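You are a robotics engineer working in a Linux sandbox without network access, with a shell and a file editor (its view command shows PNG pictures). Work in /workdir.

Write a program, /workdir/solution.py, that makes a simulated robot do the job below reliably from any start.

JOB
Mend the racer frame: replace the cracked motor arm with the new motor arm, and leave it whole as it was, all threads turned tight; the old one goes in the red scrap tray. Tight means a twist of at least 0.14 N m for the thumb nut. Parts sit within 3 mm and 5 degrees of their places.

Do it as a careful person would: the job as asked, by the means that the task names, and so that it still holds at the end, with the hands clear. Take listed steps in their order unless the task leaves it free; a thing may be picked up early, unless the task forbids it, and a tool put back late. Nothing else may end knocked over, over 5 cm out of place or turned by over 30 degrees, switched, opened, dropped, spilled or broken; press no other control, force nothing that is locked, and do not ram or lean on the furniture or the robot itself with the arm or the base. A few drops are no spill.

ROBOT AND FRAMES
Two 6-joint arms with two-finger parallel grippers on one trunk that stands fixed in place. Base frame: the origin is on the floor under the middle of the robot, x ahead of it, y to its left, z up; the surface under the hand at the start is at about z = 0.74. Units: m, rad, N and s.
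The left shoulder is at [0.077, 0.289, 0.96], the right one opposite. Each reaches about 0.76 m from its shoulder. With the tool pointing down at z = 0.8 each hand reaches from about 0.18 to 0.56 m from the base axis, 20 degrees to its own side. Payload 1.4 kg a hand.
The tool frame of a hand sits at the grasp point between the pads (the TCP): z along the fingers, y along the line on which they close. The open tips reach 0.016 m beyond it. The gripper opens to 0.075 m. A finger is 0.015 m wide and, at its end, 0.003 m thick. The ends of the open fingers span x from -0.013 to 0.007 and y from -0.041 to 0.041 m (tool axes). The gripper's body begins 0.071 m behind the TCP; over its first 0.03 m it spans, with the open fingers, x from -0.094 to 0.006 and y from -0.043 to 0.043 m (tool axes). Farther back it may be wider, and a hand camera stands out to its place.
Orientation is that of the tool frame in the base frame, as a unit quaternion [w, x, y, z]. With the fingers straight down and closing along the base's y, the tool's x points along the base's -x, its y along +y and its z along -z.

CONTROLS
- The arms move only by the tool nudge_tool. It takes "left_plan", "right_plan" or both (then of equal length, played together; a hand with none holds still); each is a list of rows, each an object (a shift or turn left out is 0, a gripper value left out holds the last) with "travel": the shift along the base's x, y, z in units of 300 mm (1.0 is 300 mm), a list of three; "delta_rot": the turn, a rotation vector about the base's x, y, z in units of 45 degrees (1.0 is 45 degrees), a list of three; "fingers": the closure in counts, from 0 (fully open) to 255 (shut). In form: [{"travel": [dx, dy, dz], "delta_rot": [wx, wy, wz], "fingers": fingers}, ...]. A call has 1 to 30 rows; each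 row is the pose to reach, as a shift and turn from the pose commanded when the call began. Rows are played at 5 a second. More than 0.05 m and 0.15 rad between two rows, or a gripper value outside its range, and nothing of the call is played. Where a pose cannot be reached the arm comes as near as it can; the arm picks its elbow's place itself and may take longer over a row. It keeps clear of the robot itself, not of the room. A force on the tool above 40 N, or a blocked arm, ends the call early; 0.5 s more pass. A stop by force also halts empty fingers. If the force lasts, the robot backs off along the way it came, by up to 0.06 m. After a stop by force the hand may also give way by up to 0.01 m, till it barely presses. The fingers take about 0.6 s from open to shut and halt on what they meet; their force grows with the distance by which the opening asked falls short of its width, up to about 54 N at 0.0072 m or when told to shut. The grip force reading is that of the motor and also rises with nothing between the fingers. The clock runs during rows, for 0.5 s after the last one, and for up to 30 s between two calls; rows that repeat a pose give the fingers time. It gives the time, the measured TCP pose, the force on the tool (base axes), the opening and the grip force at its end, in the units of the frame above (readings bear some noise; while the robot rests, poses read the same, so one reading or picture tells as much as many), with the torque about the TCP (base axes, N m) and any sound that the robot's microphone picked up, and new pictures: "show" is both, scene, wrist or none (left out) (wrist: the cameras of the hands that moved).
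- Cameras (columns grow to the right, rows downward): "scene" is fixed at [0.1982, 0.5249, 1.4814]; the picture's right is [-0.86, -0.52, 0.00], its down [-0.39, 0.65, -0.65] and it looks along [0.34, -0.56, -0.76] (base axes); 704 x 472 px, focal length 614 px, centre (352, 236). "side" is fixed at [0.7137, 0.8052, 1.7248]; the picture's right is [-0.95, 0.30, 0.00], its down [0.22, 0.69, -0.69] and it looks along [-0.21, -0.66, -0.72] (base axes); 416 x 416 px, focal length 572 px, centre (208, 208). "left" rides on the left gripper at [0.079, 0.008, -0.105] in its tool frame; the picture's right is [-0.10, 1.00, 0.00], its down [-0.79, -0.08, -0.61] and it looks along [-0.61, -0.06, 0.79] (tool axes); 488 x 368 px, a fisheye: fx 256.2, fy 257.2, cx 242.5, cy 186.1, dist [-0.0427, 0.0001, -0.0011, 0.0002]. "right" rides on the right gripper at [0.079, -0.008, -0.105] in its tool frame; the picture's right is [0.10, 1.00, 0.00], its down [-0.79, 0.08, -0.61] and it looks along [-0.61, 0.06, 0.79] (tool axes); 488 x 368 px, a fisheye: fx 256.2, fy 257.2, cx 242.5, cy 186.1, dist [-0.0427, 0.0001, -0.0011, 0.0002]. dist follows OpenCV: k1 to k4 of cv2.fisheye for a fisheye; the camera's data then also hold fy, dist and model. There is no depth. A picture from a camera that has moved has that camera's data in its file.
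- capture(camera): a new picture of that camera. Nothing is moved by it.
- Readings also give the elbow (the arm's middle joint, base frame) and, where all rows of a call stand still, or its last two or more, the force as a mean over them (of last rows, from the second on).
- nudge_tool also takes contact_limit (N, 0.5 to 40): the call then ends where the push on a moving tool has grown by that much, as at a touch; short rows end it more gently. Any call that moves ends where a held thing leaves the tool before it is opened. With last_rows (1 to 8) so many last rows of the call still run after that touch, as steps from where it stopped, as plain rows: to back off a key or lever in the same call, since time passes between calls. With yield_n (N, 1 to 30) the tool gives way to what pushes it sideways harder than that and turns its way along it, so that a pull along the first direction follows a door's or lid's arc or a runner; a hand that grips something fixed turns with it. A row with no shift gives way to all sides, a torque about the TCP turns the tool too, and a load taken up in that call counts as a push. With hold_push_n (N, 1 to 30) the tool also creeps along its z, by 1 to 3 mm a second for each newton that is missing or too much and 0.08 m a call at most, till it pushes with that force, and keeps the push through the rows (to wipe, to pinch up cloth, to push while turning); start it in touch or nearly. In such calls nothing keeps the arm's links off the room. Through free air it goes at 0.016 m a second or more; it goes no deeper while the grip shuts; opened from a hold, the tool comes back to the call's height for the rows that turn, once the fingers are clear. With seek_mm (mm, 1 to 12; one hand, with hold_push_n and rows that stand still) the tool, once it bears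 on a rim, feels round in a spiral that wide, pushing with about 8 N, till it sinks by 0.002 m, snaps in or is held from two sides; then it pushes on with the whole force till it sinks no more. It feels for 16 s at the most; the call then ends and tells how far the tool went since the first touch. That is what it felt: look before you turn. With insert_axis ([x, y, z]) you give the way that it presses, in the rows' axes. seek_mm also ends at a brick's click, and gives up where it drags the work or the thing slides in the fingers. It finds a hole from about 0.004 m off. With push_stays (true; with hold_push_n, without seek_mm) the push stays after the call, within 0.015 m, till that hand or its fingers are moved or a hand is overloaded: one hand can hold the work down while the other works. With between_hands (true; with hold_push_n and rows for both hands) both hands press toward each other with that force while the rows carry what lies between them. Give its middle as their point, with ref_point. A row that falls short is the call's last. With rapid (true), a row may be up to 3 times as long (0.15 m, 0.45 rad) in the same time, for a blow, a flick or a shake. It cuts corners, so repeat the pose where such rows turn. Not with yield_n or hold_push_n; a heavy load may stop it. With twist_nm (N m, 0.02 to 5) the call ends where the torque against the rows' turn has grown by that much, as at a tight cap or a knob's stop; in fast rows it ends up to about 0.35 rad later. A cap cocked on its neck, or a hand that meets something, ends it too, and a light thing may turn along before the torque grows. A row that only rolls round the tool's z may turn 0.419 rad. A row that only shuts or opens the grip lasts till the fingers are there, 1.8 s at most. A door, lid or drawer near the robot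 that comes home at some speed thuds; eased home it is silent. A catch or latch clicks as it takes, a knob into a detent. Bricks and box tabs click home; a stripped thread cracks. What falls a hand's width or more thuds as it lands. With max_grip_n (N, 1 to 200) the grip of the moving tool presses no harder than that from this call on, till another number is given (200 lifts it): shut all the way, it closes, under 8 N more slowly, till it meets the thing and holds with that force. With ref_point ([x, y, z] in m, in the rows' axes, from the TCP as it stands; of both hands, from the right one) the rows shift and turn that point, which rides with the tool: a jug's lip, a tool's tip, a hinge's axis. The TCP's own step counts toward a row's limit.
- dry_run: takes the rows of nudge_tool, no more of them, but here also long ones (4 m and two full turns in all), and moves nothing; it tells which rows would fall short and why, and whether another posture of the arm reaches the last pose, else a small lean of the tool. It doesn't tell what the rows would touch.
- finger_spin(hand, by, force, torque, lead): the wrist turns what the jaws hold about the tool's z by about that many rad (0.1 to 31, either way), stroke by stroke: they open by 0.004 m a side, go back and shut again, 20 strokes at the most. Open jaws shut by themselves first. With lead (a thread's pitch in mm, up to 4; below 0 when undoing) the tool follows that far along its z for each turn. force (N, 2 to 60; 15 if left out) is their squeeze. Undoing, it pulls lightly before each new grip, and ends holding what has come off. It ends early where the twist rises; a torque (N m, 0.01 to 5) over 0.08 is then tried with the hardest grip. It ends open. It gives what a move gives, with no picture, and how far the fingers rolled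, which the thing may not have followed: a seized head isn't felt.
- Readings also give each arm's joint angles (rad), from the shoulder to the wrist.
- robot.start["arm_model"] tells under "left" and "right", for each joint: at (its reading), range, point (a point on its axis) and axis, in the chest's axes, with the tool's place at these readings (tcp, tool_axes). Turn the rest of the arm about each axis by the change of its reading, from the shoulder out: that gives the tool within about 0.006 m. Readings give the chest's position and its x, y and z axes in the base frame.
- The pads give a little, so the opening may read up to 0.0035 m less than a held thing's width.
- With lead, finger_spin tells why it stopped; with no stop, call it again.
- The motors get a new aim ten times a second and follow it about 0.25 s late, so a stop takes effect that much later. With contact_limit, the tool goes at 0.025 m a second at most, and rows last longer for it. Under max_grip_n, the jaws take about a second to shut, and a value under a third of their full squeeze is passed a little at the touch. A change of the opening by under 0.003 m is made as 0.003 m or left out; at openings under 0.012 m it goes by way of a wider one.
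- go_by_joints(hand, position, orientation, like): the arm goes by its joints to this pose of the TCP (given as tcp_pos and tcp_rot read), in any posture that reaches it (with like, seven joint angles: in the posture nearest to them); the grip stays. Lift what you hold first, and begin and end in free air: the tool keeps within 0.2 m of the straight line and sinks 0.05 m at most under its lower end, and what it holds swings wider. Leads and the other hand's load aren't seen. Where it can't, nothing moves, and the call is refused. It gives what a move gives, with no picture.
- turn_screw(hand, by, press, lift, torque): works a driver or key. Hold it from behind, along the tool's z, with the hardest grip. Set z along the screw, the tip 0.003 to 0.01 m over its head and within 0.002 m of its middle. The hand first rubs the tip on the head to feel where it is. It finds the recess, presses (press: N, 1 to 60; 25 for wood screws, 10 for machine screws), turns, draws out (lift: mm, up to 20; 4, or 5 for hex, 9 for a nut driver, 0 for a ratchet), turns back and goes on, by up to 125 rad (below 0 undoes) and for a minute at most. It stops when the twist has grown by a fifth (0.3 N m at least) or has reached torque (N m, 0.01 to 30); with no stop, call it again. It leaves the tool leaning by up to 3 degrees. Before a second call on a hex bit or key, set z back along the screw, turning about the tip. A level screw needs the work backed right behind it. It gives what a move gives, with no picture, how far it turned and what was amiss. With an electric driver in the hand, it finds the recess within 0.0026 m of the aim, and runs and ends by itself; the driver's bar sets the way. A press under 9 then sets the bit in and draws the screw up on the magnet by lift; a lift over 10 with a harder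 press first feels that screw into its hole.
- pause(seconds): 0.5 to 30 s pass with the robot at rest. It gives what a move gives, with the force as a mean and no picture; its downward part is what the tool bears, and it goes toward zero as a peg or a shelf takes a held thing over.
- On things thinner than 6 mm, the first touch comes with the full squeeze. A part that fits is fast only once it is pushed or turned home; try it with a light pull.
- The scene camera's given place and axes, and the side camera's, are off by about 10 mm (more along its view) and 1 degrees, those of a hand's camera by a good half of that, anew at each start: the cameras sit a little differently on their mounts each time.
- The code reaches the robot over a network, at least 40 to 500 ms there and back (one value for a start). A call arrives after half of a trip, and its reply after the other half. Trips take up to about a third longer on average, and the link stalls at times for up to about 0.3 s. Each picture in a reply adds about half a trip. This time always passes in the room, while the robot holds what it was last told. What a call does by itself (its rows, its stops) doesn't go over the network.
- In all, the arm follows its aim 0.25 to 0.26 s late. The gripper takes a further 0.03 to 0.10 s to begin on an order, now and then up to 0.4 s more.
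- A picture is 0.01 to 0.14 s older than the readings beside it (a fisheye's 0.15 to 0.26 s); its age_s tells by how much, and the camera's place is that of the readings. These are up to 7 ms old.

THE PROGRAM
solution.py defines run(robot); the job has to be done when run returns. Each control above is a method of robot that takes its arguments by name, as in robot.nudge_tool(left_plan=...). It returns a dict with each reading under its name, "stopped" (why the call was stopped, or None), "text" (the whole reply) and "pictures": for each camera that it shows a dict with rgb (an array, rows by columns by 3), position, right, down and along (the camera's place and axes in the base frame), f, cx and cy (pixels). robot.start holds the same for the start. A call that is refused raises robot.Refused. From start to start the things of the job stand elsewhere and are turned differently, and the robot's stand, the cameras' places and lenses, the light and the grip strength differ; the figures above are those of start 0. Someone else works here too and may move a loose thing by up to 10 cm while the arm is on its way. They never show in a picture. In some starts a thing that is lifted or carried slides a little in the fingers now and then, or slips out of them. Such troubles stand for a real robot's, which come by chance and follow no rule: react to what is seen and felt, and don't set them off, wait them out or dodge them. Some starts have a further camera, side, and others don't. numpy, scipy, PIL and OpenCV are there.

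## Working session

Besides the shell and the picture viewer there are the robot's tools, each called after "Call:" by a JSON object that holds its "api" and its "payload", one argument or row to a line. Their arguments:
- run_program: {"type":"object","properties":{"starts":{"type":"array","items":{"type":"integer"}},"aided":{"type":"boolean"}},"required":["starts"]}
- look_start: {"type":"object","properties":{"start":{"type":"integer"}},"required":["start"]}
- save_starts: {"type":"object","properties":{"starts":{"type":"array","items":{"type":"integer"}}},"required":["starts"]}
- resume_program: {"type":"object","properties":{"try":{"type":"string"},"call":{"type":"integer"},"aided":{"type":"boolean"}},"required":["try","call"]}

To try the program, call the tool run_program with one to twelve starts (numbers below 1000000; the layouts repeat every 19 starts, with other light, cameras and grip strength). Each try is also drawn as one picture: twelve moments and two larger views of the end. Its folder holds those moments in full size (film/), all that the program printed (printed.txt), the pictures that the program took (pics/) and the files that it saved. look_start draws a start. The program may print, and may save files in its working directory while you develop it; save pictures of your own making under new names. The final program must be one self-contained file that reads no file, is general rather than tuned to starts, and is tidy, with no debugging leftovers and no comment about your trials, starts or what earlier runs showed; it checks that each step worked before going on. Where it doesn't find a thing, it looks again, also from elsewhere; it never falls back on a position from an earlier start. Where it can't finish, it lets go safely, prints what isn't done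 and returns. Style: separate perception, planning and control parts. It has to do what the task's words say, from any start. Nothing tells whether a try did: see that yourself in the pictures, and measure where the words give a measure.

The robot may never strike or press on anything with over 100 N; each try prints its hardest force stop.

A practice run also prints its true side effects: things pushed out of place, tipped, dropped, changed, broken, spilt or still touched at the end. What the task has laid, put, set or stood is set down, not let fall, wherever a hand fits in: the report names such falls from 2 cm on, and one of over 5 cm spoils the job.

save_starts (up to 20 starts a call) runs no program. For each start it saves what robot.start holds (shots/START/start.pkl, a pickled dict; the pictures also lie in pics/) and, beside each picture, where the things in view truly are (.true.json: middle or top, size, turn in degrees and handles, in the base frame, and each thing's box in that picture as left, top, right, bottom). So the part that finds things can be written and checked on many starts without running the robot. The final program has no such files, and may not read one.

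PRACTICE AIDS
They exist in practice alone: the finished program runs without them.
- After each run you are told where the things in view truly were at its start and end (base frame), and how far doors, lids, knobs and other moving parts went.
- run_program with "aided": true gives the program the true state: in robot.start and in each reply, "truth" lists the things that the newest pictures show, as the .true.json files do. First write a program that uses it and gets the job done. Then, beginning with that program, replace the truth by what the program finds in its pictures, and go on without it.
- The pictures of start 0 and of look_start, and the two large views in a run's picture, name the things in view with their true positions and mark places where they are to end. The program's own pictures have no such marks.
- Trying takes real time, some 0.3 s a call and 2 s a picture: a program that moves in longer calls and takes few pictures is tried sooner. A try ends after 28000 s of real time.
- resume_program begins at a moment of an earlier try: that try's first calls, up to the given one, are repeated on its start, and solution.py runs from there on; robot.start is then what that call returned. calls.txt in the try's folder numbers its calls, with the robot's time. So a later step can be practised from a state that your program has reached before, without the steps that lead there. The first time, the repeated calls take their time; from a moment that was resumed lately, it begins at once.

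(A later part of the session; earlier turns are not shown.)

View /workdir/runs/036_start312/film.png

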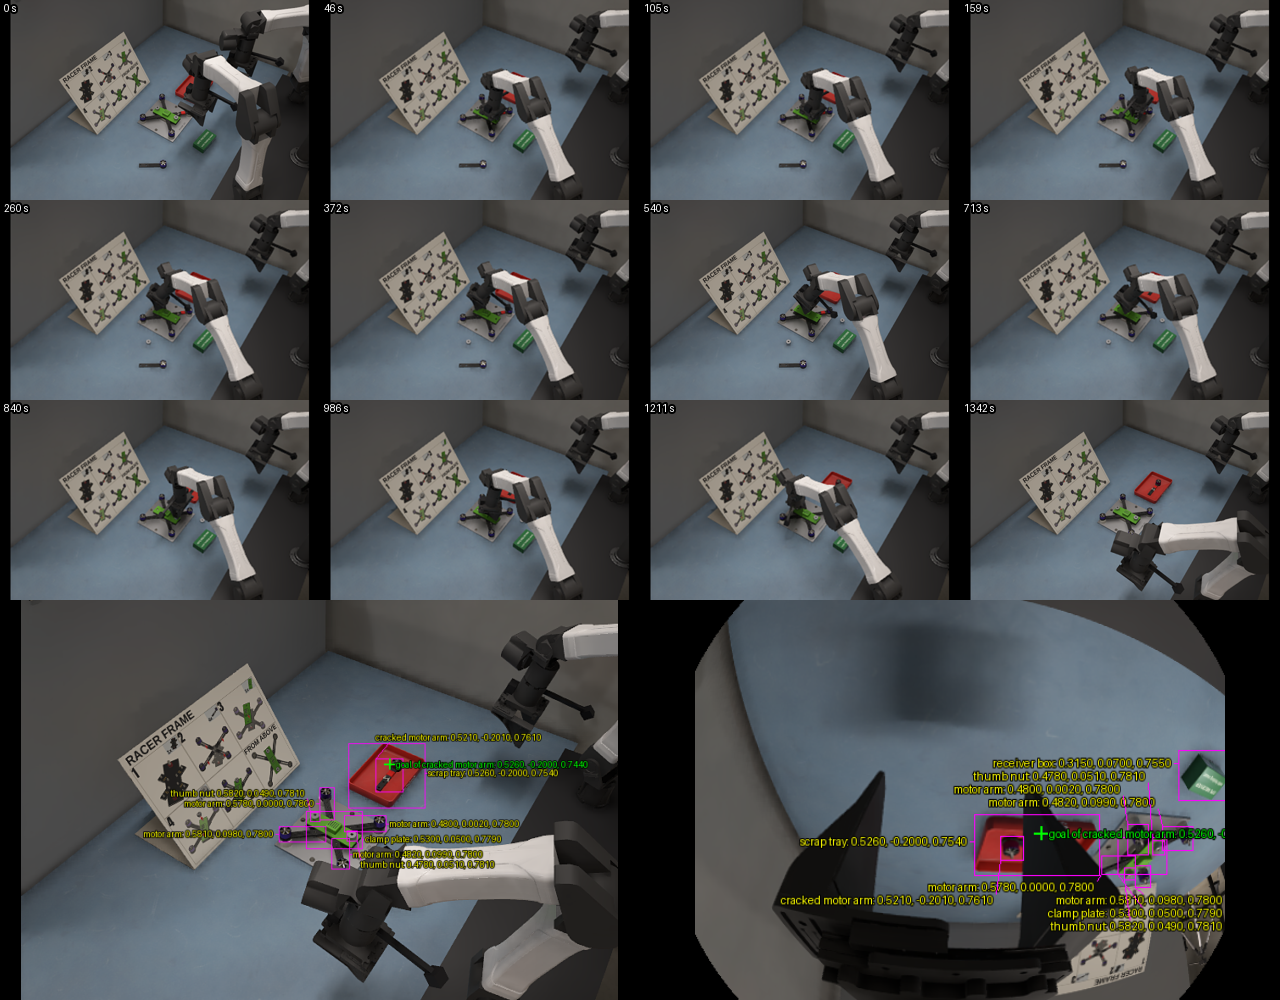

